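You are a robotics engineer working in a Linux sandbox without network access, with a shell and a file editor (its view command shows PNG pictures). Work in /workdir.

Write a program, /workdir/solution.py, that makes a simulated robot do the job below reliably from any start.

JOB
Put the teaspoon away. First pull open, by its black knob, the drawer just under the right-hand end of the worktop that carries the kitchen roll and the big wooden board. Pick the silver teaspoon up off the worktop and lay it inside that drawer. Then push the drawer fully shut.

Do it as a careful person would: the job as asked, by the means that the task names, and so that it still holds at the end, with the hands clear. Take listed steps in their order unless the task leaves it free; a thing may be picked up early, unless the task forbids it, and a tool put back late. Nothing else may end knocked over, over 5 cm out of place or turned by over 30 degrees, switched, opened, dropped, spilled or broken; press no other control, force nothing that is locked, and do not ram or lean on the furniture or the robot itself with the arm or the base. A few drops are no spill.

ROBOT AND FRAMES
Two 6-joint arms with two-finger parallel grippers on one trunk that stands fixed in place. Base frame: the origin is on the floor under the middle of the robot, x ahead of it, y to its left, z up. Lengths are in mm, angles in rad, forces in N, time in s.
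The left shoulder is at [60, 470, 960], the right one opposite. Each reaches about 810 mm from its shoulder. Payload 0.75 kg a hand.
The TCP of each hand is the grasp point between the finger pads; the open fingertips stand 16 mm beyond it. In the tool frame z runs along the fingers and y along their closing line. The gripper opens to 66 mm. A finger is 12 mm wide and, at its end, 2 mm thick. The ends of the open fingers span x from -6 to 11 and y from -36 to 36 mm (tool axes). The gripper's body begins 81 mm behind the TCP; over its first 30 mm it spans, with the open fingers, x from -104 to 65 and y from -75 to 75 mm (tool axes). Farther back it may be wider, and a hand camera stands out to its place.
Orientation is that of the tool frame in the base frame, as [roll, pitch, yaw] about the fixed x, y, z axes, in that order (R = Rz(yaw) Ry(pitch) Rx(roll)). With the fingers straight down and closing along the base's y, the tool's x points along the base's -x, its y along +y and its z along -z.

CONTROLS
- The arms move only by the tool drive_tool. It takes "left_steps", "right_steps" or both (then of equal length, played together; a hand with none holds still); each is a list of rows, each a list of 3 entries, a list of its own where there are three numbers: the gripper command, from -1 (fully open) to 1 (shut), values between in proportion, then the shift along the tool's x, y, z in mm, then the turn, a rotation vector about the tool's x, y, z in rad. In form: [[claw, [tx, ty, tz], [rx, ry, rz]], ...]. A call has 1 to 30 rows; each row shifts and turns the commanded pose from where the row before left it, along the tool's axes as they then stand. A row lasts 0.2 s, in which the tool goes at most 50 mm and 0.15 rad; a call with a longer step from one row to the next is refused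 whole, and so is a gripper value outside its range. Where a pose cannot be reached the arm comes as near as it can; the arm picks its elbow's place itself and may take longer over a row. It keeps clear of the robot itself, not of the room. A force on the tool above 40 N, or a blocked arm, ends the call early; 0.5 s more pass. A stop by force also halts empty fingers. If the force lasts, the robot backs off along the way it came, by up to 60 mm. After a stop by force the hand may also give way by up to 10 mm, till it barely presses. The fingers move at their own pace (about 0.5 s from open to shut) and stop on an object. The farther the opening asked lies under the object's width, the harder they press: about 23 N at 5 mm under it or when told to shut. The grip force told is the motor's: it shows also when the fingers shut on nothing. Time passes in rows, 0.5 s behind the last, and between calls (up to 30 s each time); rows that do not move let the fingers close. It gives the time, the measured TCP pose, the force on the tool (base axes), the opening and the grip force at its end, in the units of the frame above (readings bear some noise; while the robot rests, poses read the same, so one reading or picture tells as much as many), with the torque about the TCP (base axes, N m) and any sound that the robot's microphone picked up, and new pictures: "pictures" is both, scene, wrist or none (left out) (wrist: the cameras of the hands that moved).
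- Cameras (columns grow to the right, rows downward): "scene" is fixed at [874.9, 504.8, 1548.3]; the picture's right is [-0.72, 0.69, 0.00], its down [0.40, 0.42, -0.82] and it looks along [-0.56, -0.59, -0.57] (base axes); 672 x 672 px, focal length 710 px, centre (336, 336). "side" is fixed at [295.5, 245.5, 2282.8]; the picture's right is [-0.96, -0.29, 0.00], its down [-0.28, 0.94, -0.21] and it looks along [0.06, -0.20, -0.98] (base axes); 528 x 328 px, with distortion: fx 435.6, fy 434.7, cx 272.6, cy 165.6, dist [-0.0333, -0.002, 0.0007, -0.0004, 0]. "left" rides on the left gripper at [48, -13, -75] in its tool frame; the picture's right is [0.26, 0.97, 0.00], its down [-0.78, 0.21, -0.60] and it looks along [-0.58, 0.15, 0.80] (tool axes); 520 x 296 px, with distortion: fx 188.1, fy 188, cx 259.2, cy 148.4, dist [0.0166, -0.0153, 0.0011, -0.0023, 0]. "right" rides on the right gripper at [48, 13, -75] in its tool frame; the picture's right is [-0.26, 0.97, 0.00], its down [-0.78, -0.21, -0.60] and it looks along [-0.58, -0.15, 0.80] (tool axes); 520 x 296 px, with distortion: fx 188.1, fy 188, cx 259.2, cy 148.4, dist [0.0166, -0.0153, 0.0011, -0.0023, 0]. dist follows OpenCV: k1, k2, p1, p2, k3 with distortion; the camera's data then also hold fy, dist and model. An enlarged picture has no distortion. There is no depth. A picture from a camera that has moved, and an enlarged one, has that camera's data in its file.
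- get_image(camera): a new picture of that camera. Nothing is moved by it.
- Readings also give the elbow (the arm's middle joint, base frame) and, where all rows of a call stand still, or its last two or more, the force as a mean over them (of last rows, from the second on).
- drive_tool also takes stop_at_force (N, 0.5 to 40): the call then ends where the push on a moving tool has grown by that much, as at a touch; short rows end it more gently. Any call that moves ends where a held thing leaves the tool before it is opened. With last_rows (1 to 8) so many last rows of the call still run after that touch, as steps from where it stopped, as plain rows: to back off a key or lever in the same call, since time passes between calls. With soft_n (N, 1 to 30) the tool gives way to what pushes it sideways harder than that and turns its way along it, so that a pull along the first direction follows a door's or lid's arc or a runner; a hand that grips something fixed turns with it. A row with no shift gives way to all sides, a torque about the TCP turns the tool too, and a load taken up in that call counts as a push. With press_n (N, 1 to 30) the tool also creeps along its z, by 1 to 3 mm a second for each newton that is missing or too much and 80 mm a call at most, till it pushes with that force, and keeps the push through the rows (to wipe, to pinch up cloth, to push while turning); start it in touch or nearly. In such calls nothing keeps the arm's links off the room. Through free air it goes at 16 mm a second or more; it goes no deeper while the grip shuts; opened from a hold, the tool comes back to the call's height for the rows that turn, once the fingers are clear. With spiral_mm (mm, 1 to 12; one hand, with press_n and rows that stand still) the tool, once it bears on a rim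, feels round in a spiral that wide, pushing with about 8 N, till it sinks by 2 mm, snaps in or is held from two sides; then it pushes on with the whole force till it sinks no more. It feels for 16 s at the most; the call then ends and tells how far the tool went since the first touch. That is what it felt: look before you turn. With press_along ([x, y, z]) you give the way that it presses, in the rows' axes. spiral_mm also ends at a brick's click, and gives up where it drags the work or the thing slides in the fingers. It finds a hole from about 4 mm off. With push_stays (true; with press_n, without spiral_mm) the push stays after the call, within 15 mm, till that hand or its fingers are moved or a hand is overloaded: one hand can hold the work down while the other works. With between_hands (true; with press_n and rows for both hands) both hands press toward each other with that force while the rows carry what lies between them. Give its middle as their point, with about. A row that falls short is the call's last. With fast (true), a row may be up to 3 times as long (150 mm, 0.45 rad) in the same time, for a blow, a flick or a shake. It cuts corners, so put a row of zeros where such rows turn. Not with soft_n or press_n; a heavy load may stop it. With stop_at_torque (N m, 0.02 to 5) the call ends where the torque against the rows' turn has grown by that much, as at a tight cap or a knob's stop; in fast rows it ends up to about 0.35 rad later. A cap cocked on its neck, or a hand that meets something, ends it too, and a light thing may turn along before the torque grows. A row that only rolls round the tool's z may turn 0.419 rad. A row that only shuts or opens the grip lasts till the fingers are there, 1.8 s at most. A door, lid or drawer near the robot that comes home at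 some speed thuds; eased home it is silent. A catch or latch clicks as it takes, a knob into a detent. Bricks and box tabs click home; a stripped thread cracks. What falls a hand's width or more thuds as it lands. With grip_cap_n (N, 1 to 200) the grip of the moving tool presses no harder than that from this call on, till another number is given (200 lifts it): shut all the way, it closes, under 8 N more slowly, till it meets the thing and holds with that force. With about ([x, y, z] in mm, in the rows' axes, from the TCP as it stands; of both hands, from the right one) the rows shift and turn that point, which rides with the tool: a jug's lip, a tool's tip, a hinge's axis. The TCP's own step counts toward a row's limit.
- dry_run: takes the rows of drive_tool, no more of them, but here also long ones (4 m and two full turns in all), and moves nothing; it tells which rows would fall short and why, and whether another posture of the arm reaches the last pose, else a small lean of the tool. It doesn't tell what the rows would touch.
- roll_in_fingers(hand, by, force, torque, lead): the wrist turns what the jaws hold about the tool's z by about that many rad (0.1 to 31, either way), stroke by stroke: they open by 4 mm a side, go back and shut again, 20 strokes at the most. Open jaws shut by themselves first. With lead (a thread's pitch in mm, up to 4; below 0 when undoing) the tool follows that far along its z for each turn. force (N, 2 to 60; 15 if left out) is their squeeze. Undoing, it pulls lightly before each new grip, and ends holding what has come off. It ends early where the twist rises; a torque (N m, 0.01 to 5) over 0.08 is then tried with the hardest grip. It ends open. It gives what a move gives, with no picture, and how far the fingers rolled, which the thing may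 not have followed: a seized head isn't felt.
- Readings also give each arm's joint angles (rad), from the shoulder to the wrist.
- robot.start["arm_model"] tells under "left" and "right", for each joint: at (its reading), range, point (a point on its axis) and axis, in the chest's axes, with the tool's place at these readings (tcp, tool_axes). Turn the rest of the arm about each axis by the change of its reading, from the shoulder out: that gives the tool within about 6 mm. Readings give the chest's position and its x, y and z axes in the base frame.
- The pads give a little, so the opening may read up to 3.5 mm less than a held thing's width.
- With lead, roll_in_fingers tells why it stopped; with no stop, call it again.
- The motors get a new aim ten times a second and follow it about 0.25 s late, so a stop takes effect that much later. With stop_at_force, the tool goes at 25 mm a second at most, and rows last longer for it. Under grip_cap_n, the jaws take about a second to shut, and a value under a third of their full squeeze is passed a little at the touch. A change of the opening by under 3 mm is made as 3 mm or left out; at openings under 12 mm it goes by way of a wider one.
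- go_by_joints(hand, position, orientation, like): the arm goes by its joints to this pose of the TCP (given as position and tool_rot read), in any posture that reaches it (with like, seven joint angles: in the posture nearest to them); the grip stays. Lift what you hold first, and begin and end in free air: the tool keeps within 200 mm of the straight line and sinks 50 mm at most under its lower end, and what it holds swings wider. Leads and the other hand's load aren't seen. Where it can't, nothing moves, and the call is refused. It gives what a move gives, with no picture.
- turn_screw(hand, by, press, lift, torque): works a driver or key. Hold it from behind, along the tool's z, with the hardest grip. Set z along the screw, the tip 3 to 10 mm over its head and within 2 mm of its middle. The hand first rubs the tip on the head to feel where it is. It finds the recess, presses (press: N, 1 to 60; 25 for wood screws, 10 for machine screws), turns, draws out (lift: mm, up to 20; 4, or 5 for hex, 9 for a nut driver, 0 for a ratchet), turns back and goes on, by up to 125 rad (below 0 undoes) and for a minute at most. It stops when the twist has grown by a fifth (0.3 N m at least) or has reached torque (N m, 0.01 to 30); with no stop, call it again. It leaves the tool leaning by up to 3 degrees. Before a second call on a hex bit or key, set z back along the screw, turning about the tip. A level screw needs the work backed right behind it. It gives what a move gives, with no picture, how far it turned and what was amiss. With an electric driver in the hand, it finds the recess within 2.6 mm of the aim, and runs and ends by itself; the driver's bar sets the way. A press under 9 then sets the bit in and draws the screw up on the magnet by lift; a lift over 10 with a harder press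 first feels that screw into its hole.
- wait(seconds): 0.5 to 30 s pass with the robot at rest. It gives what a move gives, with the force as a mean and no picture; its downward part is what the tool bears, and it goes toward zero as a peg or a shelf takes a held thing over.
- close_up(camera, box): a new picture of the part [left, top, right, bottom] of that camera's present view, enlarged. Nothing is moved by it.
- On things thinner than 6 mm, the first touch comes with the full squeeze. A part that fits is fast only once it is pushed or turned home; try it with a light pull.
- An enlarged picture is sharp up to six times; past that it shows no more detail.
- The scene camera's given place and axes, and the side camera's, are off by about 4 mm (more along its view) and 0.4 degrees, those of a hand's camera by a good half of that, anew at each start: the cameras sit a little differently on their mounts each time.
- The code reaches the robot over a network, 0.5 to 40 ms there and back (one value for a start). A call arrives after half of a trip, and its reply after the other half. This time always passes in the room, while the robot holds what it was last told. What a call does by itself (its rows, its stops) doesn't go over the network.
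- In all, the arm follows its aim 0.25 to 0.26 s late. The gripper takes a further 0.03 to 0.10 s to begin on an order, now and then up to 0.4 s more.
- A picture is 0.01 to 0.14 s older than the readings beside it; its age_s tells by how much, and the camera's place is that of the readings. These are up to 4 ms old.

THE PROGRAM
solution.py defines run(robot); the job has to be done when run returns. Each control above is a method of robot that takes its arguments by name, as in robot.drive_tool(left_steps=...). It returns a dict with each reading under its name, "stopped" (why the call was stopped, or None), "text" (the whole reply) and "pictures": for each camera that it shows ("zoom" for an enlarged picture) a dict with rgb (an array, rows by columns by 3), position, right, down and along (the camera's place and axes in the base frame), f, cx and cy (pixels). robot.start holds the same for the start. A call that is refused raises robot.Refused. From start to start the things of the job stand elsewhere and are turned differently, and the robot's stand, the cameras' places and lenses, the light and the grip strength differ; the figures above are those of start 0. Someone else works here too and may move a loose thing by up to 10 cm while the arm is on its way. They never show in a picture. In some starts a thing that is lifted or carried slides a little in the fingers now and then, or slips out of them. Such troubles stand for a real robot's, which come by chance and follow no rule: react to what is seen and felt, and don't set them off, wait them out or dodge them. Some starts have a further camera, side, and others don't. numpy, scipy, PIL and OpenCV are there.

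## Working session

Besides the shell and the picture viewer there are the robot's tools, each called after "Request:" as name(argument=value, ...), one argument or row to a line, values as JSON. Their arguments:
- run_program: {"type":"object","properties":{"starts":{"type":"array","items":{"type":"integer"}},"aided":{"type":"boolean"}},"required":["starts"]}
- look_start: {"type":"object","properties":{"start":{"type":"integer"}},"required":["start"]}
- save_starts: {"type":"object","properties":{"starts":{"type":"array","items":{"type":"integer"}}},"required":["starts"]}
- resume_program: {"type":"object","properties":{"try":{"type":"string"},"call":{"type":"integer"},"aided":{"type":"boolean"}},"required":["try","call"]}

Start 0 reads:
time_s: 0.0
left_position: [273.7, 97.1, 1116.2]
left_tool_rot: [3.127, -0.007, -3.141]
left_contact_force: [-0.5, 0.2, -0.1]
left_wrist_torque: [-0.05, -0.02, -0.03]
left_grip_width: 66.0
left_grasp_force: 0.0
left_joint angles: [1.051, 0.302, 0.0, 0.976, 0.0, 1.881, 1.049]
left_elbow: [131.9, 343.0, 1229.1]
right_position: [302.0, -742.9, 1065.6]
right_tool_rot: [3.114, -0.024, 3.14]
right_contact_force: [0.1, -0.3, 0.8]
right_wrist_torque: [0.04, 0.06, 0.03]
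right_grip_width: 66.0
right_grasp_force: 0.1
right_joint angles: [-0.845, 0.042, 0.0, 1.501, 0.0, 1.635, -0.845]
right_elbow: [108.1, -523.9, 1256.9]
chest position: [0.1, 0.1, 960.0]
chest axes: [[1.0, 0.0, 0.0], [0.0, 1.0, 0.0], [0.0, 0.0, 1.0]]
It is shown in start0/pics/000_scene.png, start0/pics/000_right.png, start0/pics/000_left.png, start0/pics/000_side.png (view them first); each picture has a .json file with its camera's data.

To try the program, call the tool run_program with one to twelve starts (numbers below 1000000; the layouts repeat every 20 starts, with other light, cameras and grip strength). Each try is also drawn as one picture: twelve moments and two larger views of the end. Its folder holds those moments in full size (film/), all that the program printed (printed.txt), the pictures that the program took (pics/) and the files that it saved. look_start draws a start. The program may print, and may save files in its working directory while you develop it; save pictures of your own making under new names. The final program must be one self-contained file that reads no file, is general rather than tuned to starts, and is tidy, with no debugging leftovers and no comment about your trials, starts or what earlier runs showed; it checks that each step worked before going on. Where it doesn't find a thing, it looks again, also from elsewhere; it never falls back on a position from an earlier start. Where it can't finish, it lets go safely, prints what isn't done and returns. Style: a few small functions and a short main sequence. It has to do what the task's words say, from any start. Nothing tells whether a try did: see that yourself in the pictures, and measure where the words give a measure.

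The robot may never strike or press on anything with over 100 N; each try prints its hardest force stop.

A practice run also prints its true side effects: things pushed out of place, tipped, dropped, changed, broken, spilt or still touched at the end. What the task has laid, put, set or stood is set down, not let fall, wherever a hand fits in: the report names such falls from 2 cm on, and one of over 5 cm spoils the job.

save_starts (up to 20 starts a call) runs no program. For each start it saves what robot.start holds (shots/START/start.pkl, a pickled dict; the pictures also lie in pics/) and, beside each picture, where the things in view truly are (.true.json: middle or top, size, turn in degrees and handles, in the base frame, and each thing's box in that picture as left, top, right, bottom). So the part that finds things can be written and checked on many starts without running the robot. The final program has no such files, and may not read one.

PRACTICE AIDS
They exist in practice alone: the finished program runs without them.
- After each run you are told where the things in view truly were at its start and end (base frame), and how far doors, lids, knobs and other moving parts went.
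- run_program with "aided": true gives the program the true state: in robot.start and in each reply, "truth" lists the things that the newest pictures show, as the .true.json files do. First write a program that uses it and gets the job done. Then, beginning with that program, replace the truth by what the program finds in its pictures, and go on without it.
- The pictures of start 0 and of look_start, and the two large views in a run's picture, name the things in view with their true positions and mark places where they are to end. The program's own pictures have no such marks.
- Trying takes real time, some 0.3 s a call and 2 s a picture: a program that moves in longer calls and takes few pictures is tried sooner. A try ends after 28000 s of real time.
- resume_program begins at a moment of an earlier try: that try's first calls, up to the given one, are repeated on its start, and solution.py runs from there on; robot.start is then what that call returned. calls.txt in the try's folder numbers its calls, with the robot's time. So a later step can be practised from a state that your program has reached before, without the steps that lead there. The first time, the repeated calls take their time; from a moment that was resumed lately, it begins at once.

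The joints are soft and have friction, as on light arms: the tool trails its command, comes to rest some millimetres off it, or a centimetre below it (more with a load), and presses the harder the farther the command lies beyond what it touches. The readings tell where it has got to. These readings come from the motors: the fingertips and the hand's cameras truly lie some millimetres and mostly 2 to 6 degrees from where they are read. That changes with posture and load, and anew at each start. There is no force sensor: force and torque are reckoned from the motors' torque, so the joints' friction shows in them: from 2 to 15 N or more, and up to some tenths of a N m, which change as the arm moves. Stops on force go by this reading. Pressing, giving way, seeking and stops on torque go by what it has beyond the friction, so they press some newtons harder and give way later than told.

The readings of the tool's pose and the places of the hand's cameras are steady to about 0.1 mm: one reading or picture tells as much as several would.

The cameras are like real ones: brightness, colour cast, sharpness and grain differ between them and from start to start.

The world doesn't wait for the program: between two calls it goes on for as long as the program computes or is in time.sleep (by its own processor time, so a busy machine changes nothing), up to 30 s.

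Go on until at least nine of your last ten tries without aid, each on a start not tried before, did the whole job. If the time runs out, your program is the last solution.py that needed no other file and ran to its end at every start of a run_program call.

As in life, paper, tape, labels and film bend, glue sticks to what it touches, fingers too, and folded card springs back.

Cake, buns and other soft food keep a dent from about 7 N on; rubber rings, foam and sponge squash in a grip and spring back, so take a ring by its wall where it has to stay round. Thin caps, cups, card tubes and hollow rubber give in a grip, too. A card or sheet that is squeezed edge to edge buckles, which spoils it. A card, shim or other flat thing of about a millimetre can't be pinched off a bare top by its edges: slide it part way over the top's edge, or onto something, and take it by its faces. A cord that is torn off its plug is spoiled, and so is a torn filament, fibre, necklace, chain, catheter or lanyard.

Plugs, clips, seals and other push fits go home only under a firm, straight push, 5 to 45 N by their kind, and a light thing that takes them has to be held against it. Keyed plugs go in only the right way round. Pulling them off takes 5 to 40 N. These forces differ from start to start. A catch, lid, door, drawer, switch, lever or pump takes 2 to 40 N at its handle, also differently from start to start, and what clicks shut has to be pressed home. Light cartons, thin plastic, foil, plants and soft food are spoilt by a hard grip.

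```bash
cd /workdir; ls -laR . | head -50; cat start0/pics/*.json; nproc; free -g; python3 -c "import cv2, scipy, numpy; print(cv2.__version__, scipy.__version__, numpy.__version__)"; pip list 2>/dev/null
```

```text
.:
total 16
drwxr-xr-x  4 agent agent 4096 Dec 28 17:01 .
drwxr-xr-x 22 root  root  4096 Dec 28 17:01 ..
drwxr-xr-x  2 agent agent 4096 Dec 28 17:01 pics
drwxr-xr-x  3 agent agent 4096 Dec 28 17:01 start0

./pics:
total 8
drwxr-xr-x 2 agent agent 4096 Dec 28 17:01 .
drwxr-xr-x 4 agent agent 4096 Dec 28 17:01 ..

./start0:
total 12
drwxr-xr-x 3 agent agent 4096 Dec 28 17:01 .
drwxr-xr-x 4 agent agent 4096 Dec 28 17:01 ..
drwxr-xr-x 2 agent agent 4096 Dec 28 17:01 pics

./start0/pics:
total 1304
drwxr-xr-x 2 agent agent   4096 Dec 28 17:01 .
drwxr-xr-x 3 agent agent   4096 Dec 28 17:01 ..
-rw-r--r-- 1 agent agent    274 Jan  1  1970 000_left.json
-rw-r--r-- 1 agent agent 204726 Jan  1  1970 000_left.png
-rw-r--r-- 1 agent agent    274 Jan  1  1970 000_right.json
-rw-r--r-- 1 agent agent 196307 Jan  1  1970 000_right.png
-rw-r--r-- 1 agent agent    194 Jan  1  1970 000_scene.json
-rw-r--r-- 1 agent agent 620058 Jan  1  1970 000_scene.png
-rw-r--r-- 1 agent agent    273 Jan  1  1970 000_side.json
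-rw-r--r-- 1 agent agent 282778 Jan  1  1970 000_side.png
{"position": [226.5, 82.7, 1191.9], "right": [-0.2551, 0.9668, 0.0139], "down": [0.7799, 0.1973, 0.5941], "along": [0.5716, 0.1624, -0.8043], "f": 188.1, "cx": 259.2, "cy": 148.4, "fy": 188.0, "dist": [0.0166, -0.0153, 0.0011, -0.0023, 0], "model": "radial", "age_s": 0.079}{"position": [256.5, -732.0, 1141.6], "right": [0.2581, 0.9659, 0.0199], "down": [0.7895, -0.2227, 0.5719], "along": [0.5568, -0.132, -0.8201], "f": 188.1, "cx": 259.2, "cy": 148.4, "fy": 188.0, "dist": [0.0166, -0.0153, 0.0011, -0.0023, 0], "model": "radial", "age_s": 0.1}{"position": [874.9, 504.8, 1548.3], "right": [-0.7238, 0.69, 0.0], "down": [0.3965, 0.4159, -0.8184], "along": [-0.5647, -0.5923, -0.5747], "f": 709.5, "cx": 336.0, "cy": 336.0, "age_s": 0.077}{"position": [295.5, 245.5, 2282.8], "right": [-0.9573, -0.2892, 0.0], "down": [-0.283, 0.9365, -0.2073], "along": [0.06, -0.1984, -0.9783], "f": 435.6, "cx": 272.6, "cy": 165.6, "fy": 434.7, "dist": [-0.0333, -0.002, 0.0007, -0.0004, 0], "model": "radial", "age_s": 0.079}2
               total        used        free      shared  buff/cache   available
Mem:               3           0           3           0           0           3
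Swap:              0           0           0
4.12.0 1.16.1 2.3.5
```

View /workdir/start0/pics/000_scene.png

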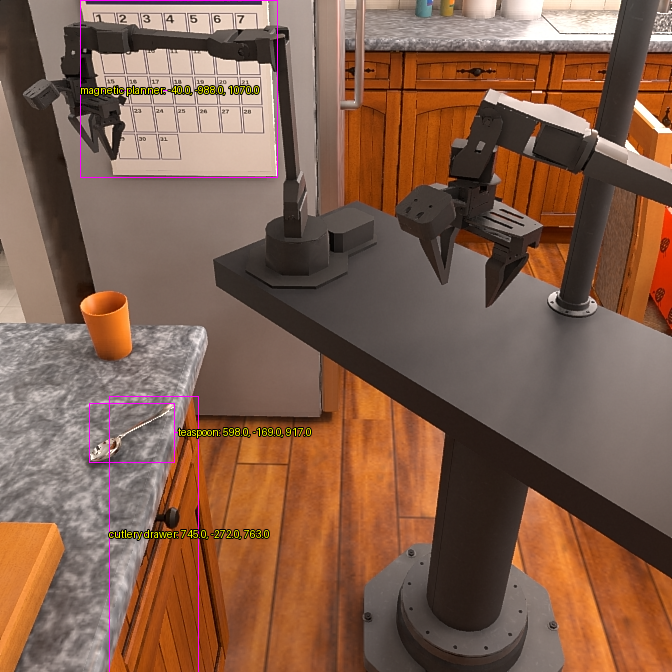

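View /workdir/start0/pics/000_right.png

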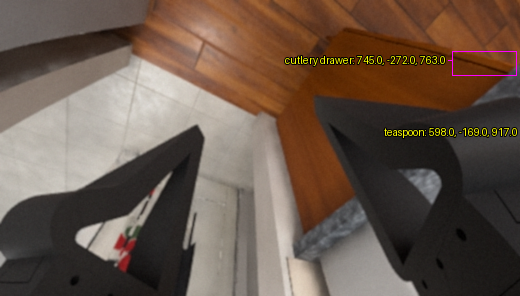

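View /workdir/start0/pics/000_left.png

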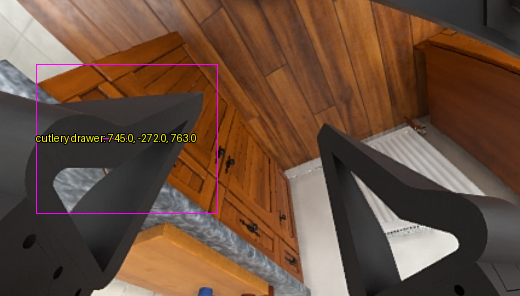

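View /workdir/start0/pics/000_side.png

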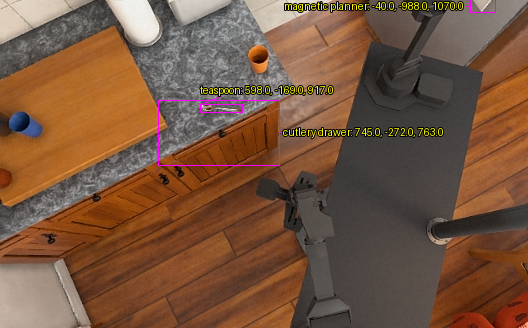

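Request:
save_starts(
  starts=[0,1,2,3,4,5,6,7,8,9,10,11,12,13,14,15,16,17,18,19],
)

```text
shots/0: start.pkl, pics/000_scene.true.json, pics/000_right.true.json, pics/000_left.true.json, pics/000_side.true.json
shots/1: start.pkl, pics/000_scene.true.json, pics/000_right.true.json, pics/000_left.true.json, pics/000_side.true.json
shots/2: start.pkl, pics/000_scene.true.json, pics/000_right.true.json, pics/000_left.true.json, pics/000_side.true.json
shots/3: start.pkl, pics/000_scene.true.json, pics/000_right.true.json, pics/000_left.true.json, pics/000_side.true.json
shots/4: start.pkl, pics/000_scene.true.json, pics/000_right.true.json, pics/000_left.true.json, pics/000_side.true.json
shots/5: start.pkl, pics/000_scene.true.json, pics/000_right.true.json, pics/000_left.true.json, pics/000_side.true.json
shots/6: start.pkl, pics/000_scene.true.json, pics/000_right.true.json, pics/000_left.true.json, pics/000_side.true.json
shots/7: start.pkl, pics/000_scene.true.json, pics/000_right.true.json, pics/000_left.true.json, pics/000_side.true.json
shots/8: start.pkl, pics/000_scene.true.json, pics/000_right.true.json, pics/000_left.true.json, pics/000_side.true.json
shots/9: start.pkl, pics/000_scene.true.json, pics/000_right.true.json, pics/000_left.true.json, pics/000_side.true.json
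shots/10: start.pkl, pics/000_scene.true.json, pics/000_right.true.json, pics/000_left.true.json, pics/000_side.true.json
shots/11: start.pkl, pics/000_scene.true.json, pics/000_right.true.json, pics/000_left.true.json, pics/000_side.true.json
shots/12: start.pkl, pics/000_scene.true.json, pics/000_right.true.json, pics/000_left.true.json, pics/000_side.true.json
shots/13: start.pkl, pics/000_scene.true.json, pics/000_right.true.json, pics/000_left.true.json, pics/000_side.true.json
shots/14: start.pkl, pics/000_scene.true.json, pics/000_right.true.json, pics/000_left.true.json, pics/000_side.true.json
shots/15: start.pkl, pics/000_scene.true.json, pics/000_right.true.json, pics/000_left.true.json, pics/000_side.true.json
shots/16: start.pkl, pics/000_scene.true.json, pics/000_right.true.json, pics/000_left.true.json, pics/000_side.true.json
shots/17: start.pkl, pics/000_scene.true.json, pics/000_right.true.json, pics/000_left.true.json, pics/000_side.true.json
shots/18: start.pkl, pics/000_scene.true.json, pics/000_right.true.json, pics/000_left.true.json, pics/000_side.true.json
shots/19: start.pkl, pics/000_scene.true.json, pics/000_right.true.json, pics/000_left.true.json, pics/000_side.true.json
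```

```bash
cd /workdir; ls -R shots/0; cat shots/0/pics/*.true.json; python3 -c "
import pickle
s=pickle.load(open('shots/0/start.pkl','rb'))
for k,v in s.items():
    if k=='pictures':
        for c,p in v.items(): print(c,{a:(b.shape if hasattr(b,'shape') else b) for a,b in p.items()})
    else: print(k,repr(v))
"
```

```text
shots/0:
pics
start.pkl

shots/0/pics:
000_left.json
000_left.png
000_left.true.json
000_right.json
000_right.png
000_right.true.json
000_scene.json
000_scene.png
000_scene.true.json
000_side.json
000_side.png
000_side.true.json
{"time_s": 0.0, "things": [{"name": "cutlery drawer", "centre": [745.0, -272.0, 763.0], "handles": [[593.0, -119.0, 785.0]], "moves": "slides", "axis": [-0.71, 0.71, 0.0], "now": 0.0, "shut_open": [0.0, 410.0], "box": [36, 64, 217, 213]}, {"name": "teaspoon", "centre": [598.0, -169.0, 917.0], "size": [140.0, 29.0, 14.0], "yaw": 12.0, "tilt": 0, "foot_top_z": [910.0, 924.0], "handles": [[579.0, -173.0, 917.0]]}, {"name": "magnetic planner", "centre": [-40.0, -988.0, 1070.0], "size": [420.0, 460.0, 6.0], "yaw": 135.0, "tilt": 90, "foot_top_z": [840.0, 1300.0]}]}{"time_s": 0.0, "things": [{"name": "cutlery drawer", "centre": [745.0, -272.0, 763.0], "handles": [[593.0, -119.0, 785.0]], "moves": "slides", "axis": [-0.71, 0.71, 0.0], "now": 0.0, "shut_open": [0.0, 410.0], "box": [452, 51, 516, 75]}, {"name": "teaspoon", "centre": [598.0, -169.0, 917.0], "size": [140.0, 29.0, 14.0], "yaw": 12.0, "tilt": 0, "foot_top_z": [910.0, 924.0], "handles": [[579.0, -173.0, 917.0]], "box": [561, 119, 563, 151]}, {"name": "magnetic planner", "centre": [-40.0, -988.0, 1070.0], "size": [420.0, 460.0, 6.0], "yaw": 135.0, "tilt": 90, "foot_top_z": [840.0, 1300.0]}]}{"time_s": 0.0, "things": [{"name": "cutlery drawer", "centre": [745.0, -272.0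, 763.0], "handles": [[593.0, -119.0, 785.0]], "moves": "slides", "axis": [-0.71, 0.71, 0.0], "now": 0.0, "shut_open": [0.0, 410.0], "box": [109, 396, 198, 672]}, {"name": "teaspoon", "centre": [598.0, -169.0, 917.0], "size": [140.0, 29.0, 14.0], "yaw": 12.0, "tilt": 0, "foot_top_z": [910.0, 924.0], "handles": [[579.0, -173.0, 917.0]], "box": [89, 403, 174, 462]}, {"name": "magnetic planner", "centre": [-40.0, -988.0, 1070.0], "size": [420.0, 460.0, 6.0], "yaw": 135.0, "tilt": 90, "foot_top_z": [840.0, 1300.0], "box": [80, 0, 277, 177]}]}{"time_s": 0.0, "things": [{"name": "cutlery drawer", "centre": [745.0, -272.0, 763.0], "handles": [[593.0, -119.0, 785.0]], "moves": "slides", "axis": [-0.71, 0.71, 0.0], "now": 0.0, "shut_open": [0.0, 410.0], "box": [158, 100, 279, 165]}, {"name": "teaspoon", "centre": [598.0, -169.0, 917.0], "size": [140.0, 29.0, 14.0], "yaw": 12.0, "tilt": 0, "foot_top_z": [910.0, 924.0], "handles": [[579.0, -173.0, 917.0]], "box": [200, 104, 242, 112]}, {"name": "magnetic planner", "centre": [-40.0, -988.0, 1070.0], "size": [420.0, 460.0, 6.0], "yaw": 135.0, "tilt": 90, "foot_top_z": [840.0, 1300.0], "box": [470, -4, 495, 12]}]}stopped None
text 'time_s: 0.0\nleft_position: [273.7, 97.1, 1116.2]\nleft_tool_rot: [3.127, -0.007, -3.141]\nleft_contact_force: [-0.5, 0.2, -0.1]\nleft_wrist_torque: [-0.05, -0.02, -0.03]\nleft_grip_width: 66.0\nleft_grasp_force: 0.0\nleft_joint angles: [1.051, 0.302, 0.0, 0.976, 0.0, 1.881, 1.049]\nleft_elbow: [131.9, 343.0, 1229.1]\nright_position: [302.0, -742.9, 1065.6]\nright_tool_rot: [3.114, -0.024, 3.14]\nright_contact_force: [0.1, -0.3, 0.8]\nright_wrist_torque: [0.04, 0.06, 0.03]\nright_grip_width: 66.0\nright_grasp_force: 0.1\nright_joint angles: [-0.845, 0.042, 0.0, 1.501, 0.0, 1.635, -0.845]\nright_elbow: [108.1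, -523.9, 1256.9]\nchest position: [0.1, 0.1, 960.0]\nchest axes: [[1.0, 0.0, 0.0], [0.0, 1.0, 0.0], [0.0, 0.0, 1.0]]'
time_s 0.0
left_position [273.7, 97.1, 1116.2]
left_tool_rot [3.127, -0.007, -3.141]
left_contact_force [-0.5, 0.2, -0.1]
left_wrist_torque [-0.05, -0.02, -0.03]
left_grip_width 66.0
left_grasp_force 0.0
left_joint angles [1.051, 0.302, 0.0, 0.976, 0.0, 1.881, 1.049]
left_elbow [131.9, 343.0, 1229.1]
right_position [302.0, -742.9, 1065.6]
right_tool_rot [3.114, -0.024, 3.14]
right_contact_force [0.1, -0.3, 0.8]
right_wrist_torque [0.04, 0.06, 0.03]
right_grip_width 66.0
right_grasp_force 0.1
right_joint angles [-0.845, 0.042, 0.0, 1.501, 0.0, 1.635, -0.845]
right_elbow [108.1, -523.9, 1256.9]
chest position [0.1, 0.1, 960.0]
chest axes [[1.0, 0.0, 0.0], [0.0, 1.0, 0.0], [0.0, 0.0, 1.0]]
scene {'position': (3,), 'right': (3,), 'down': (3,), 'along': (3,), 'f': 709.5, 'cx': 336.0, 'cy': 336.0, 'age_s': 0.077, 'rgb': (672, 672, 3)}
right {'position': (3,), 'right': (3,), 'down': (3,), 'along': (3,), 'f': 188.1, 'cx': 259.2, 'cy': 148.4, 'fy': 188.0, 'dist': (5,), 'model': 'radial', 'age_s': 0.1, 'rgb': (296, 520, 3)}
left {'position': (3,), 'right': (3,), 'down': (3,), 'along': (3,), 'f': 188.1, 'cx': 259.2, 'cy': 148.4, 'fy': 188.0, 'dist': (5,), 'model': 'radial', 'age_s': 0.079, 'rgb': (296, 520, 3)}
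side {'position': (3,), 'right': (3,), 'down': (3,), 'along': (3,), 'f': 435.6, 'cx': 272.6, 'cy': 165.6, 'fy': 434.7, 'dist': (5,), 'model': 'radial', 'age_s': 0.079, 'rgb': (328, 528, 3)}
arm_model {'left': {'at': [1.05051, 0.30107, 0.0, 0.97477, 0.0, 1.88112, 1.04964], 'range': [[-3.05433, 3.05433], [-1.81514, 1.22173], [0.0, 0.0], [0.03491, 3.10669], [-3.05433, 3.05433], [-1.8326, 2.19911], [-3.05433, 3.05433]], 'point': [[60.0, 470.0, -48.1], [60.0, 470.0, 0.0], [60.0, 470.0, 0.0], [132.5, 343.4, 268.8], [227.6, 177.4, 327.0], [275.2, 94.4, 356.0], [274.4, 95.8, 251.3]], 'axis': [[0.0, 0.0, -1.0], [0.8677, 0.4971, 0.0], [0.0, 0.0, 0.0], [0.8677, 0.4971, 0.0], [-0.4756, 0.8303, -0.2906], [0.8677, 0.4971, 0.0001], [0.0077, -0.0135, 0.9999]], 'slides': [False, False, False, False, False, False, False], 'tcp': [273.7, 97.1, 156.3], 'tool_axes': [[-1.0, 0.0001, 0.0069], [0.0002, 0.9999, 0.0135], [-0.0069, 0.0135, -0.9999]]}, 'right': {'at': [-0.84526, 0.04259, 0.0, 1.50116, -0.00017, 1.63572, -0.84456], 'range': [[-3.05433, 3.05433], [-1.81514, 1.22173], [0.0, 0.0], [0.03491, 3.10669], [-3.05433, 3.05433], [-1.8326, 2.19911], [-3.05433, 3.05433]], 'point': [[60.0, -470.0, -48.0], [60.0, -470.0, 0.0], [60.0, -470.0, 0.0], [108.0, -524.1, 297.2], [240.6, -673.6, 302.6], [306.9, -748.4, 305.3], [304.3, -745.5, 200.6]], 'axis': [[0.0, 0.0, 1.0], [0.7481, 0.6635, 0.0], [0.0, 0.0, 0.0], [0.7481, 0.6635, 0.0], [0.6633, -0.7479, 0.027], [0.7481, 0.6635, -0.0002], [-0.0253, 0.0282, -0.9993]], 'slides': [False, False, False, False, False, False, False], 'tcp': [302.0, -742.8, 105.7], 'tool_axes': [[-0.9997, 0.0011, 0.0245], [0.0018, 0.9996, 0.0282], [-0.0245, 0.0282, -0.9993]]}}
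```

```bash
cd /workdir; python3 -c "
import pickle,json,numpy as np
from PIL import Image
ims=[];ims2=[]
for i in range(20):
    s=pickle.load(open(f'shots/{i}/start.pkl','rb'))
    t=json.load(open(f'shots/{i}/pics/000_scene.true.json'))
    print(i,list(s['pictures']),s['pictures']['scene']['position'],s['pictures']['scene']['along'],s['pictures']['scene']['f'],s['left_position'],s['right_position'],s['chest position'])
    for th in t['things']:
        print('    ',{k:v for k,v in th.items() if k not in('moves','shut_open','now','box','tilt')})
    ims.append(s['pictures']['scene']['rgb'])
    ims2.append(s['pictures']['side']['rgb'] if 'side' in s['pictures'] else np.zeros((328,528,3),np.uint8))
for k in range(0,20,6):
    a=ims[k:k+6]
    while len(a)<6:a.append(a[0]*0)
    Image.fromarray(np.vstack([np.hstack(a[:3]),np.hstack(a[3:])])).save(f'm_scene{k}.png')
Image.fromarray(np.vstack([np.hstack(ims2[k:k+4]) for k in range(0,20,4)])).save('m_side.png')
"
```

```text
0 ['scene', 'right', 'left', 'side'] [ 874.9  504.8 1548.3] [-0.5647 -0.5923 -0.5747] 709.5 [273.7, 97.1, 1116.2] [302.0, -742.9, 1065.6] [0.1, 0.1, 960.0]
     {'name': 'cutlery drawer', 'centre': [745.0, -272.0, 763.0], 'handles': [[593.0, -119.0, 785.0]], 'axis': [-0.71, 0.71, 0.0]}
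     {'name': 'teaspoon', 'centre': [598.0, -169.0, 917.0], 'size': [140.0, 29.0, 14.0], 'yaw': 12.0, 'foot_top_z': [910.0, 924.0], 'handles': [[579.0, -173.0, 917.0]]}
     {'name': 'magnetic planner', 'centre': [-40.0, -988.0, 1070.0], 'size': [420.0, 460.0, 6.0], 'yaw': 135.0, 'foot_top_z': [840.0, 1300.0]}
1 ['scene', 'right', 'left', 'side'] [ 673.1  451.8 1714.5] [-0.3268 -0.5172 -0.791 ] 662.6 [277.5, 86.5, 1075.4] [299.8, -744.7, 1063.0] [-0.1, 0.1, 960.1]
     {'name': 'cutlery drawer', 'centre': [745.0, -272.0, 763.0], 'handles': [[593.0, -119.0, 785.0]], 'axis': [-0.71, 0.71, 0.0]}
     {'name': 'teaspoon', 'centre': [634.0, -160.0, 917.0], 'size': [140.0, 29.0, 14.0], 'yaw': -109.0, 'foot_top_z': [910.0, 924.0], 'handles': [[640.0, -141.0, 917.0]]}
     {'name': 'magnetic planner', 'centre': [-40.0, -988.0, 1070.0], 'size': [420.0, 460.0, 6.0], 'yaw': 135.0, 'foot_top_z': [840.0, 1300.0]}
2 ['scene', 'right', 'left', 'side'] [ 667.2  783.2 2144.2] [-0.1769 -0.6671 -0.7236] 923.2 [396.2, 470.4, 1097.0] [317.0, -420.7, 1101.7] [-0.1, -0.0, 960.0]
     {'name': 'cutlery drawer', 'centre': [781.0, -519.0, 763.0], 'handles': [[628.0, -366.0, 785.0]], 'axis': [-0.71, 0.71, 0.0]}
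     {'name': 'teaspoon', 'centre': [671.0, -483.0, 917.0], 'size': [140.0, 29.0, 14.0], 'yaw': 118.0, 'foot_top_z': [910.0, 924.0], 'handles': [[680.0, -500.0, 917.0]]}
     {'name': 'toddler beaker', 'centre': [588.0, -684.0, 953.0], 'size': [66.0, 63.0, 85.0], 'yaw': -135.0, 'foot_top_z': [910.0, 995.0]}
3 ['scene', 'right', 'left', 'side'] [ 134.9  648.8 1598.7] [ 0.3152 -0.6811 -0.6608] 721.6 [265.5, 117.0, 1099.2] [336.6, -707.9, 1062.0] [-0.0, -0.1, 960.1]
     {'name': 'cutlery drawer', 'centre': [710.0, -165.0, 763.0], 'handles': [[557.0, -13.0, 785.0]], 'axis': [-0.71, 0.71, 0.0]}
     {'name': 'teaspoon', 'centre': [628.0, -199.0, 917.0], 'size': [140.0, 29.0, 14.0], 'yaw': -14.0, 'foot_top_z': [910.0, 924.0], 'handles': [[609.0, -195.0, 917.0]]}
     {'name': 'magnetic planner', 'centre': [-75.0, -882.0, 1070.0], 'size': [420.0, 460.0, 6.0], 'yaw': 135.0, 'foot_top_z': [840.0, 1300.0]}
4 ['scene', 'right', 'left', 'side'] [ 444.  -827.1 1590.8] [ 0.0901  0.8278 -0.5538] 923.2 [302.7, 185.0, 1113.5] [277.2, -84.5, 1063.5] [-0.1, -0.1, 959.8]
     {'name': 'cutlery drawer', 'centre': [769.0, 35.0, 763.0], 'handles': [[553.0, 35.0, 785.0]], 'axis': [-1.0, 0.0, 0.0]}
     {'name': 'teaspoon', 'centre': [806.0, 102.0, 917.0], 'size': [140.0, 29.0, 14.0], 'yaw': -113.0, 'foot_top_z': [910.0, 924.0], 'handles': [[813.0, 120.0, 917.0]]}
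5 ['scene', 'right', 'left', 'side'] [ 711.7  406.8 1754.7] [-0.4278 -0.5236 -0.7368] 636.5 [270.9, 103.2, 1075.0] [242.0, -667.6, 1114.3] [-0.1, -0.1, 959.9]
     {'name': 'cutlery drawer', 'centre': [710.0, -236.0, 763.0], 'handles': [[557.0, -83.0, 785.0]], 'axis': [-0.71, 0.71, 0.0]}
     {'name': 'teaspoon', 'centre': [612.0, -203.0, 917.0], 'size': [140.0, 29.0, 14.0], 'yaw': -77.0, 'foot_top_z': [910.0, 924.0], 'handles': [[607.0, -184.0, 917.0]]}
     {'name': 'magnetic planner', 'centre': [-75.0, -952.0, 1070.0], 'size': [420.0, 460.0, 6.0], 'yaw': 135.0, 'foot_top_z': [840.0, 1300.0]}
6 ['scene', 'right', 'left', 'side'] [ 335.   663.5 1549.8] [ 0.1045 -0.7805 -0.6164] 752.4 [272.2, 101.2, 1075.2] [325.5, -720.3, 1091.6] [-0.1, -0.2, 959.9]
     {'name': 'cutlery drawer', 'centre': [710.0, -236.0, 763.0], 'handles': [[557.0, -83.0, 785.0]], 'axis': [-0.71, 0.71, 0.0]}
     {'name': 'teaspoon', 'centre': [607.0, -92.0, 917.0], 'size': [140.0, 29.0, 14.0], 'yaw': 160.0, 'foot_top_z': [910.0, 924.0], 'handles': [[626.0, -99.0, 917.0]]}
7 ['scene', 'right', 'left', 'side'] [1135.9  500.8 1583. ] [-0.6393 -0.5454 -0.5421] 867.9 [283.3, 62.7, 1074.3] [350.6, -306.3, 1076.9] [-0.0, 0.0, 960.0]
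     {'name': 'cutlery drawer', 'centre': [781.0, -378.0, 763.0], 'handles': [[628.0, -225.0, 785.0]], 'axis': [-0.71, 0.71, 0.0]}
     {'name': 'teaspoon', 'centre': [679.0, -245.0, 917.0], 'size': [140.0, 29.0, 14.0], 'yaw': 170.0, 'foot_top_z': [910.0, 924.0], 'handles': [[698.0, -248.0, 917.0]]}
     {'name': 'toddler beaker', 'centre': [556.0, -457.0, 953.0], 'size': [66.0, 63.0, 85.0], 'yaw': -135.0, 'foot_top_z': [910.0, 995.0]}
8 ['scene', 'right', 'left', 'side'] [ 796.5  830.  2051.3] [-0.3465 -0.5766 -0.7399] 923.2 [267.3, 113.7, 1105.8] [353.1, -223.5, 1075.6] [0.1, 0.0, 959.9]
     {'name': 'cutlery drawer', 'centre': [710.0, -236.0, 763.0], 'handles': [[557.0, -83.0, 785.0]], 'axis': [-0.71, 0.71, 0.0]}
     {'name': 'teaspoon', 'centre': [528.0, -227.0, 917.0], 'size': [140.0, 29.0, 14.0], 'yaw': 114.0, 'foot_top_z': [910.0, 924.0], 'handles': [[536.0, -245.0, 917.0]]}
     {'name': 'toddler beaker', 'centre': [566.0, -353.0, 953.0], 'size': [66.0, 63.0, 85.0], 'yaw': -135.0, 'foot_top_z': [910.0, 995.0]}
9 ['scene', 'right', 'left', 'side'] [ 233.   661.3 1483.4] [ 0.1597 -0.7989 -0.5799] 802.4 [269.8, 107.3, 1075.9] [321.6, -724.0, 1063.8] [-0.0, -0.1, 960.0]
     {'name': 'cutlery drawer', 'centre': [781.0, -236.0, 763.0], 'handles': [[628.0, -83.0, 785.0]], 'axis': [-0.71, 0.71, 0.0]}
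     {'name': 'teaspoon', 'centre': [647.0, -107.0, 917.0], 'size': [140.0, 29.0, 14.0], 'yaw': -140.0, 'foot_top_z': [910.0, 924.0], 'handles': [[662.0, -94.0, 917.0]]}
     {'name': 'magnetic planner', 'centre': [-5.0, -952.0, 1070.0], 'size': [420.0, 460.0, 6.0], 'yaw': 135.0, 'foot_top_z': [840.0, 1300.0]}
     {'name': 'toddler beaker', 'centre': [595.0, -395.0, 953.0], 'size': [66.0, 63.0, 85.0], 'yaw': -135.0, 'foot_top_z': [910.0, 995.0]}
10 ['scene', 'right', 'left', 'side'] [ 495.6  691.4 2039.6] [-0.0661 -0.6328 -0.7715] 915.6 [282.3, 67.9, 1074.5] [310.0, -735.0, 1063.4] [0.2, 0.1, 959.8]
     {'name': 'cutlery drawer', 'centre': [710.0, -236.0, 763.0], 'handles': [[557.0, -83.0, 785.0]], 'axis': [-0.71, 0.71, 0.0]}
     {'name': 'teaspoon', 'centre': [553.0, -175.0, 917.0], 'size': [140.0, 29.0, 14.0], 'yaw': -75.0, 'foot_top_z': [910.0, 924.0], 'handles': [[548.0, -157.0, 917.0]]}
     {'name': 'magnetic planner', 'centre': [-76.0, -952.0, 1070.0], 'size': [420.0, 460.0, 6.0], 'yaw': 135.0, 'foot_top_z': [840.0, 1300.0]}
11 ['scene', 'right', 'left', 'side'] [ 745.4  578.6 1527.8] [-0.4712 -0.679  -0.563 ] 708.1 [275.8, 91.3, 1075.1] [290.2, -754.0, 1100.2] [0.0, -0.0, 959.9]
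     {'name': 'cutlery drawer', 'centre': [745.0, -272.0, 763.0], 'handles': [[593.0, -119.0, 785.0]], 'axis': [-0.71, 0.71, 0.0]}
     {'name': 'teaspoon', 'centre': [576.0, -240.0, 917.0], 'size': [140.0, 29.0, 14.0], 'yaw': -165.0, 'foot_top_z': [910.0, 924.0], 'handles': [[594.0, -235.0, 917.0]]}
     {'name': 'magnetic planner', 'centre': [-40.0, -988.0, 1070.0], 'size': [420.0, 460.0, 6.0], 'yaw': 135.0, 'foot_top_z': [840.0, 1300.0]}
12 ['scene', 'right', 'left', 'side'] [ 601.2  775.4 1622.7] [-0.2685 -0.7591 -0.5931] 719.4 [276.5, 88.7, 1075.3] [349.8, -229.7, 1076.0] [-0.1, 0.0, 960.0]
     {'name': 'cutlery drawer', 'centre': [675.0, -272.0, 763.0], 'handles': [[522.0, -119.0, 785.0]], 'axis': [-0.71, 0.71, 0.0]}
     {'name': 'teaspoon', 'centre': [622.0, -209.0, 917.0], 'size': [140.0, 29.0, 14.0], 'yaw': -39.0, 'foot_top_z': [910.0, 924.0], 'handles': [[607.0, -197.0, 917.0]]}
     {'name': 'toddler beaker', 'centre': [467.0, -368.0, 953.0], 'size': [66.0, 63.0, 85.0], 'yaw': -135.0, 'foot_top_z': [910.0, 995.0]}
13 ['scene', 'right', 'left', 'side'] [ 581.2  761.4 1661.7] [-0.2242 -0.7457 -0.6274] 706.1 [281.4, 72.0, 1074.9] [382.5, -255.6, 1075.9] [0.0, -0.0, 960.1]
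     {'name': 'cutlery drawer', 'centre': [710.0, -236.0, 763.0], 'handles': [[557.0, -83.0, 785.0]], 'axis': [-0.71, 0.71, 0.0]}
     {'name': 'teaspoon', 'centre': [679.0, -269.0, 917.0], 'size': [140.0, 29.0, 14.0], 'yaw': -90.0, 'foot_top_z': [910.0, 924.0], 'handles': [[679.0, -249.0, 917.0]]}
     {'name': 'toddler beaker', 'centre': [639.0, -469.0, 953.0], 'size': [66.0, 63.0, 85.0], 'yaw': -135.0, 'foot_top_z': [910.0, 995.0]}
14 ['scene', 'right', 'left', 'side'] [ 815.1  488.6 1832.8] [-0.3984 -0.5138 -0.7598] 713.4 [286.8, 48.2, 1073.8] [303.7, -183.0, 1127.0] [-0.1, -0.0, 959.9]
     {'name': 'cutlery drawer', 'centre': [710.0, -307.0, 763.0], 'handles': [[557.0, -154.0, 785.0]], 'axis': [-0.71, 0.71, 0.0]}
     {'name': 'teaspoon', 'centre': [659.0, -270.0, 917.0], 'size': [140.0, 29.0, 14.0], 'yaw': -102.0, 'foot_top_z': [910.0, 924.0], 'handles': [[663.0, -251.0, 917.0]]}
     {'name': 'toddler beaker', 'centre': [517.0, -418.0, 953.0], 'size': [66.0, 63.0, 85.0], 'yaw': -135.0, 'foot_top_z': [910.0, 995.0]}
15 ['scene', 'right', 'left', 'side'] [ 725.8  653.8 1974.5] [-0.3024 -0.5393 -0.7859] 923.2 [276.1, 88.8, 1074.7] [282.7, -754.7, 1105.6] [0.0, 0.2, 960.1]
     {'name': 'cutlery drawer', 'centre': [710.0, -307.0, 763.0], 'handles': [[557.0, -154.0, 785.0]], 'axis': [-0.71, 0.71, 0.0]}
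     {'name': 'teaspoon', 'centre': [617.0, -185.0, 917.0], 'size': [140.0, 29.0, 14.0], 'yaw': 139.0, 'foot_top_z': [910.0, 924.0], 'handles': [[631.0, -198.0, 917.0]]}
     {'name': 'magnetic planner', 'centre': [-76.0, -1023.0, 1070.0], 'size': [420.0, 460.0, 6.0], 'yaw': 135.0, 'foot_top_z': [840.0, 1300.0]}
16 ['scene', 'right', 'left', 'side'] [ 382.8  615.5 1590.7] [ 0.0065 -0.7642 -0.6449] 774.4 [272.3, 100.1, 1110.2] [289.2, -753.1, 1063.3] [-0.1, -0.0, 960.0]
     {'name': 'cutlery drawer', 'centre': [675.0, -272.0, 763.0], 'handles': [[522.0, -119.0, 785.0]], 'axis': [-0.71, 0.71, 0.0]}
     {'name': 'teaspoon', 'centre': [540.0, -194.0, 917.0], 'size': [140.0, 29.0, 14.0], 'yaw': -80.0, 'foot_top_z': [910.0, 924.0], 'handles': [[536.0, -175.0, 917.0]]}
     {'name': 'toddler beaker', 'centre': [579.0, -480.0, 953.0], 'size': [66.0, 63.0, 85.0], 'yaw': -135.0, 'foot_top_z': [910.0, 995.0]}
17 ['scene', 'right', 'left', 'side'] [ 909.   487.4 1556.7] [-0.5646 -0.5904 -0.5768] 580.8 [271.1, 104.8, 1107.8] [305.3, -739.7, 1063.2] [0.0, -0.2, 959.9]
     {'name': 'cutlery drawer', 'centre': [710.0, -236.0, 763.0], 'handles': [[557.0, -83.0, 785.0]], 'axis': [-0.71, 0.71, 0.0]}
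     {'name': 'teaspoon', 'centre': [672.0, -230.0, 917.0], 'size': [140.0, 29.0, 14.0], 'yaw': -31.0, 'foot_top_z': [910.0, 924.0], 'handles': [[656.0, -220.0, 917.0]]}
     {'name': 'magnetic planner', 'centre': [-76.0, -952.0, 1070.0], 'size': [420.0, 460.0, 6.0], 'yaw': 135.0, 'foot_top_z': [840.0, 1300.0]}
18 ['scene', 'right', 'left', 'side'] [ 587.8  704.7 1717.5] [-0.2134 -0.6775 -0.7039] 707.0 [396.3, 470.4, 1097.6] [380.1, -351.5, 1102.1] [-0.2, -0.1, 960.0]
     {'name': 'cutlery drawer', 'centre': [710.0, -378.0, 763.0], 'handles': [[557.0, -225.0, 785.0]], 'axis': [-0.71, 0.71, 0.0]}
     {'name': 'teaspoon', 'centre': [598.0, -494.0, 917.0], 'size': [140.0, 29.0, 14.0], 'yaw': 37.0, 'foot_top_z': [910.0, 924.0], 'handles': [[583.0, -505.0, 917.0]]}
     {'name': 'toddler beaker', 'centre': [637.0, -609.0, 953.0], 'size': [66.0, 63.0, 85.0], 'yaw': -135.0, 'foot_top_z': [910.0, 995.0]}
19 ['scene', 'right', 'left', 'side'] [ 373.1  790.5 1956.8] [ 0.0741 -0.6867 -0.7231] 918.5 [276.0, 90.0, 1074.8] [328.3, -719.0, 1097.0] [-0.1, -0.2, 960.1]
     {'name': 'cutlery drawer', 'centre': [710.0, -236.0, 763.0], 'handles': [[557.0, -83.0, 785.0]], 'axis': [-0.71, 0.71, 0.0]}
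     {'name': 'teaspoon', 'centre': [598.0, -81.0, 917.0], 'size': [140.0, 29.0, 14.0], 'yaw': 28.0, 'foot_top_z': [910.0, 924.0], 'handles': [[580.0, -90.0, 917.0]]}
```

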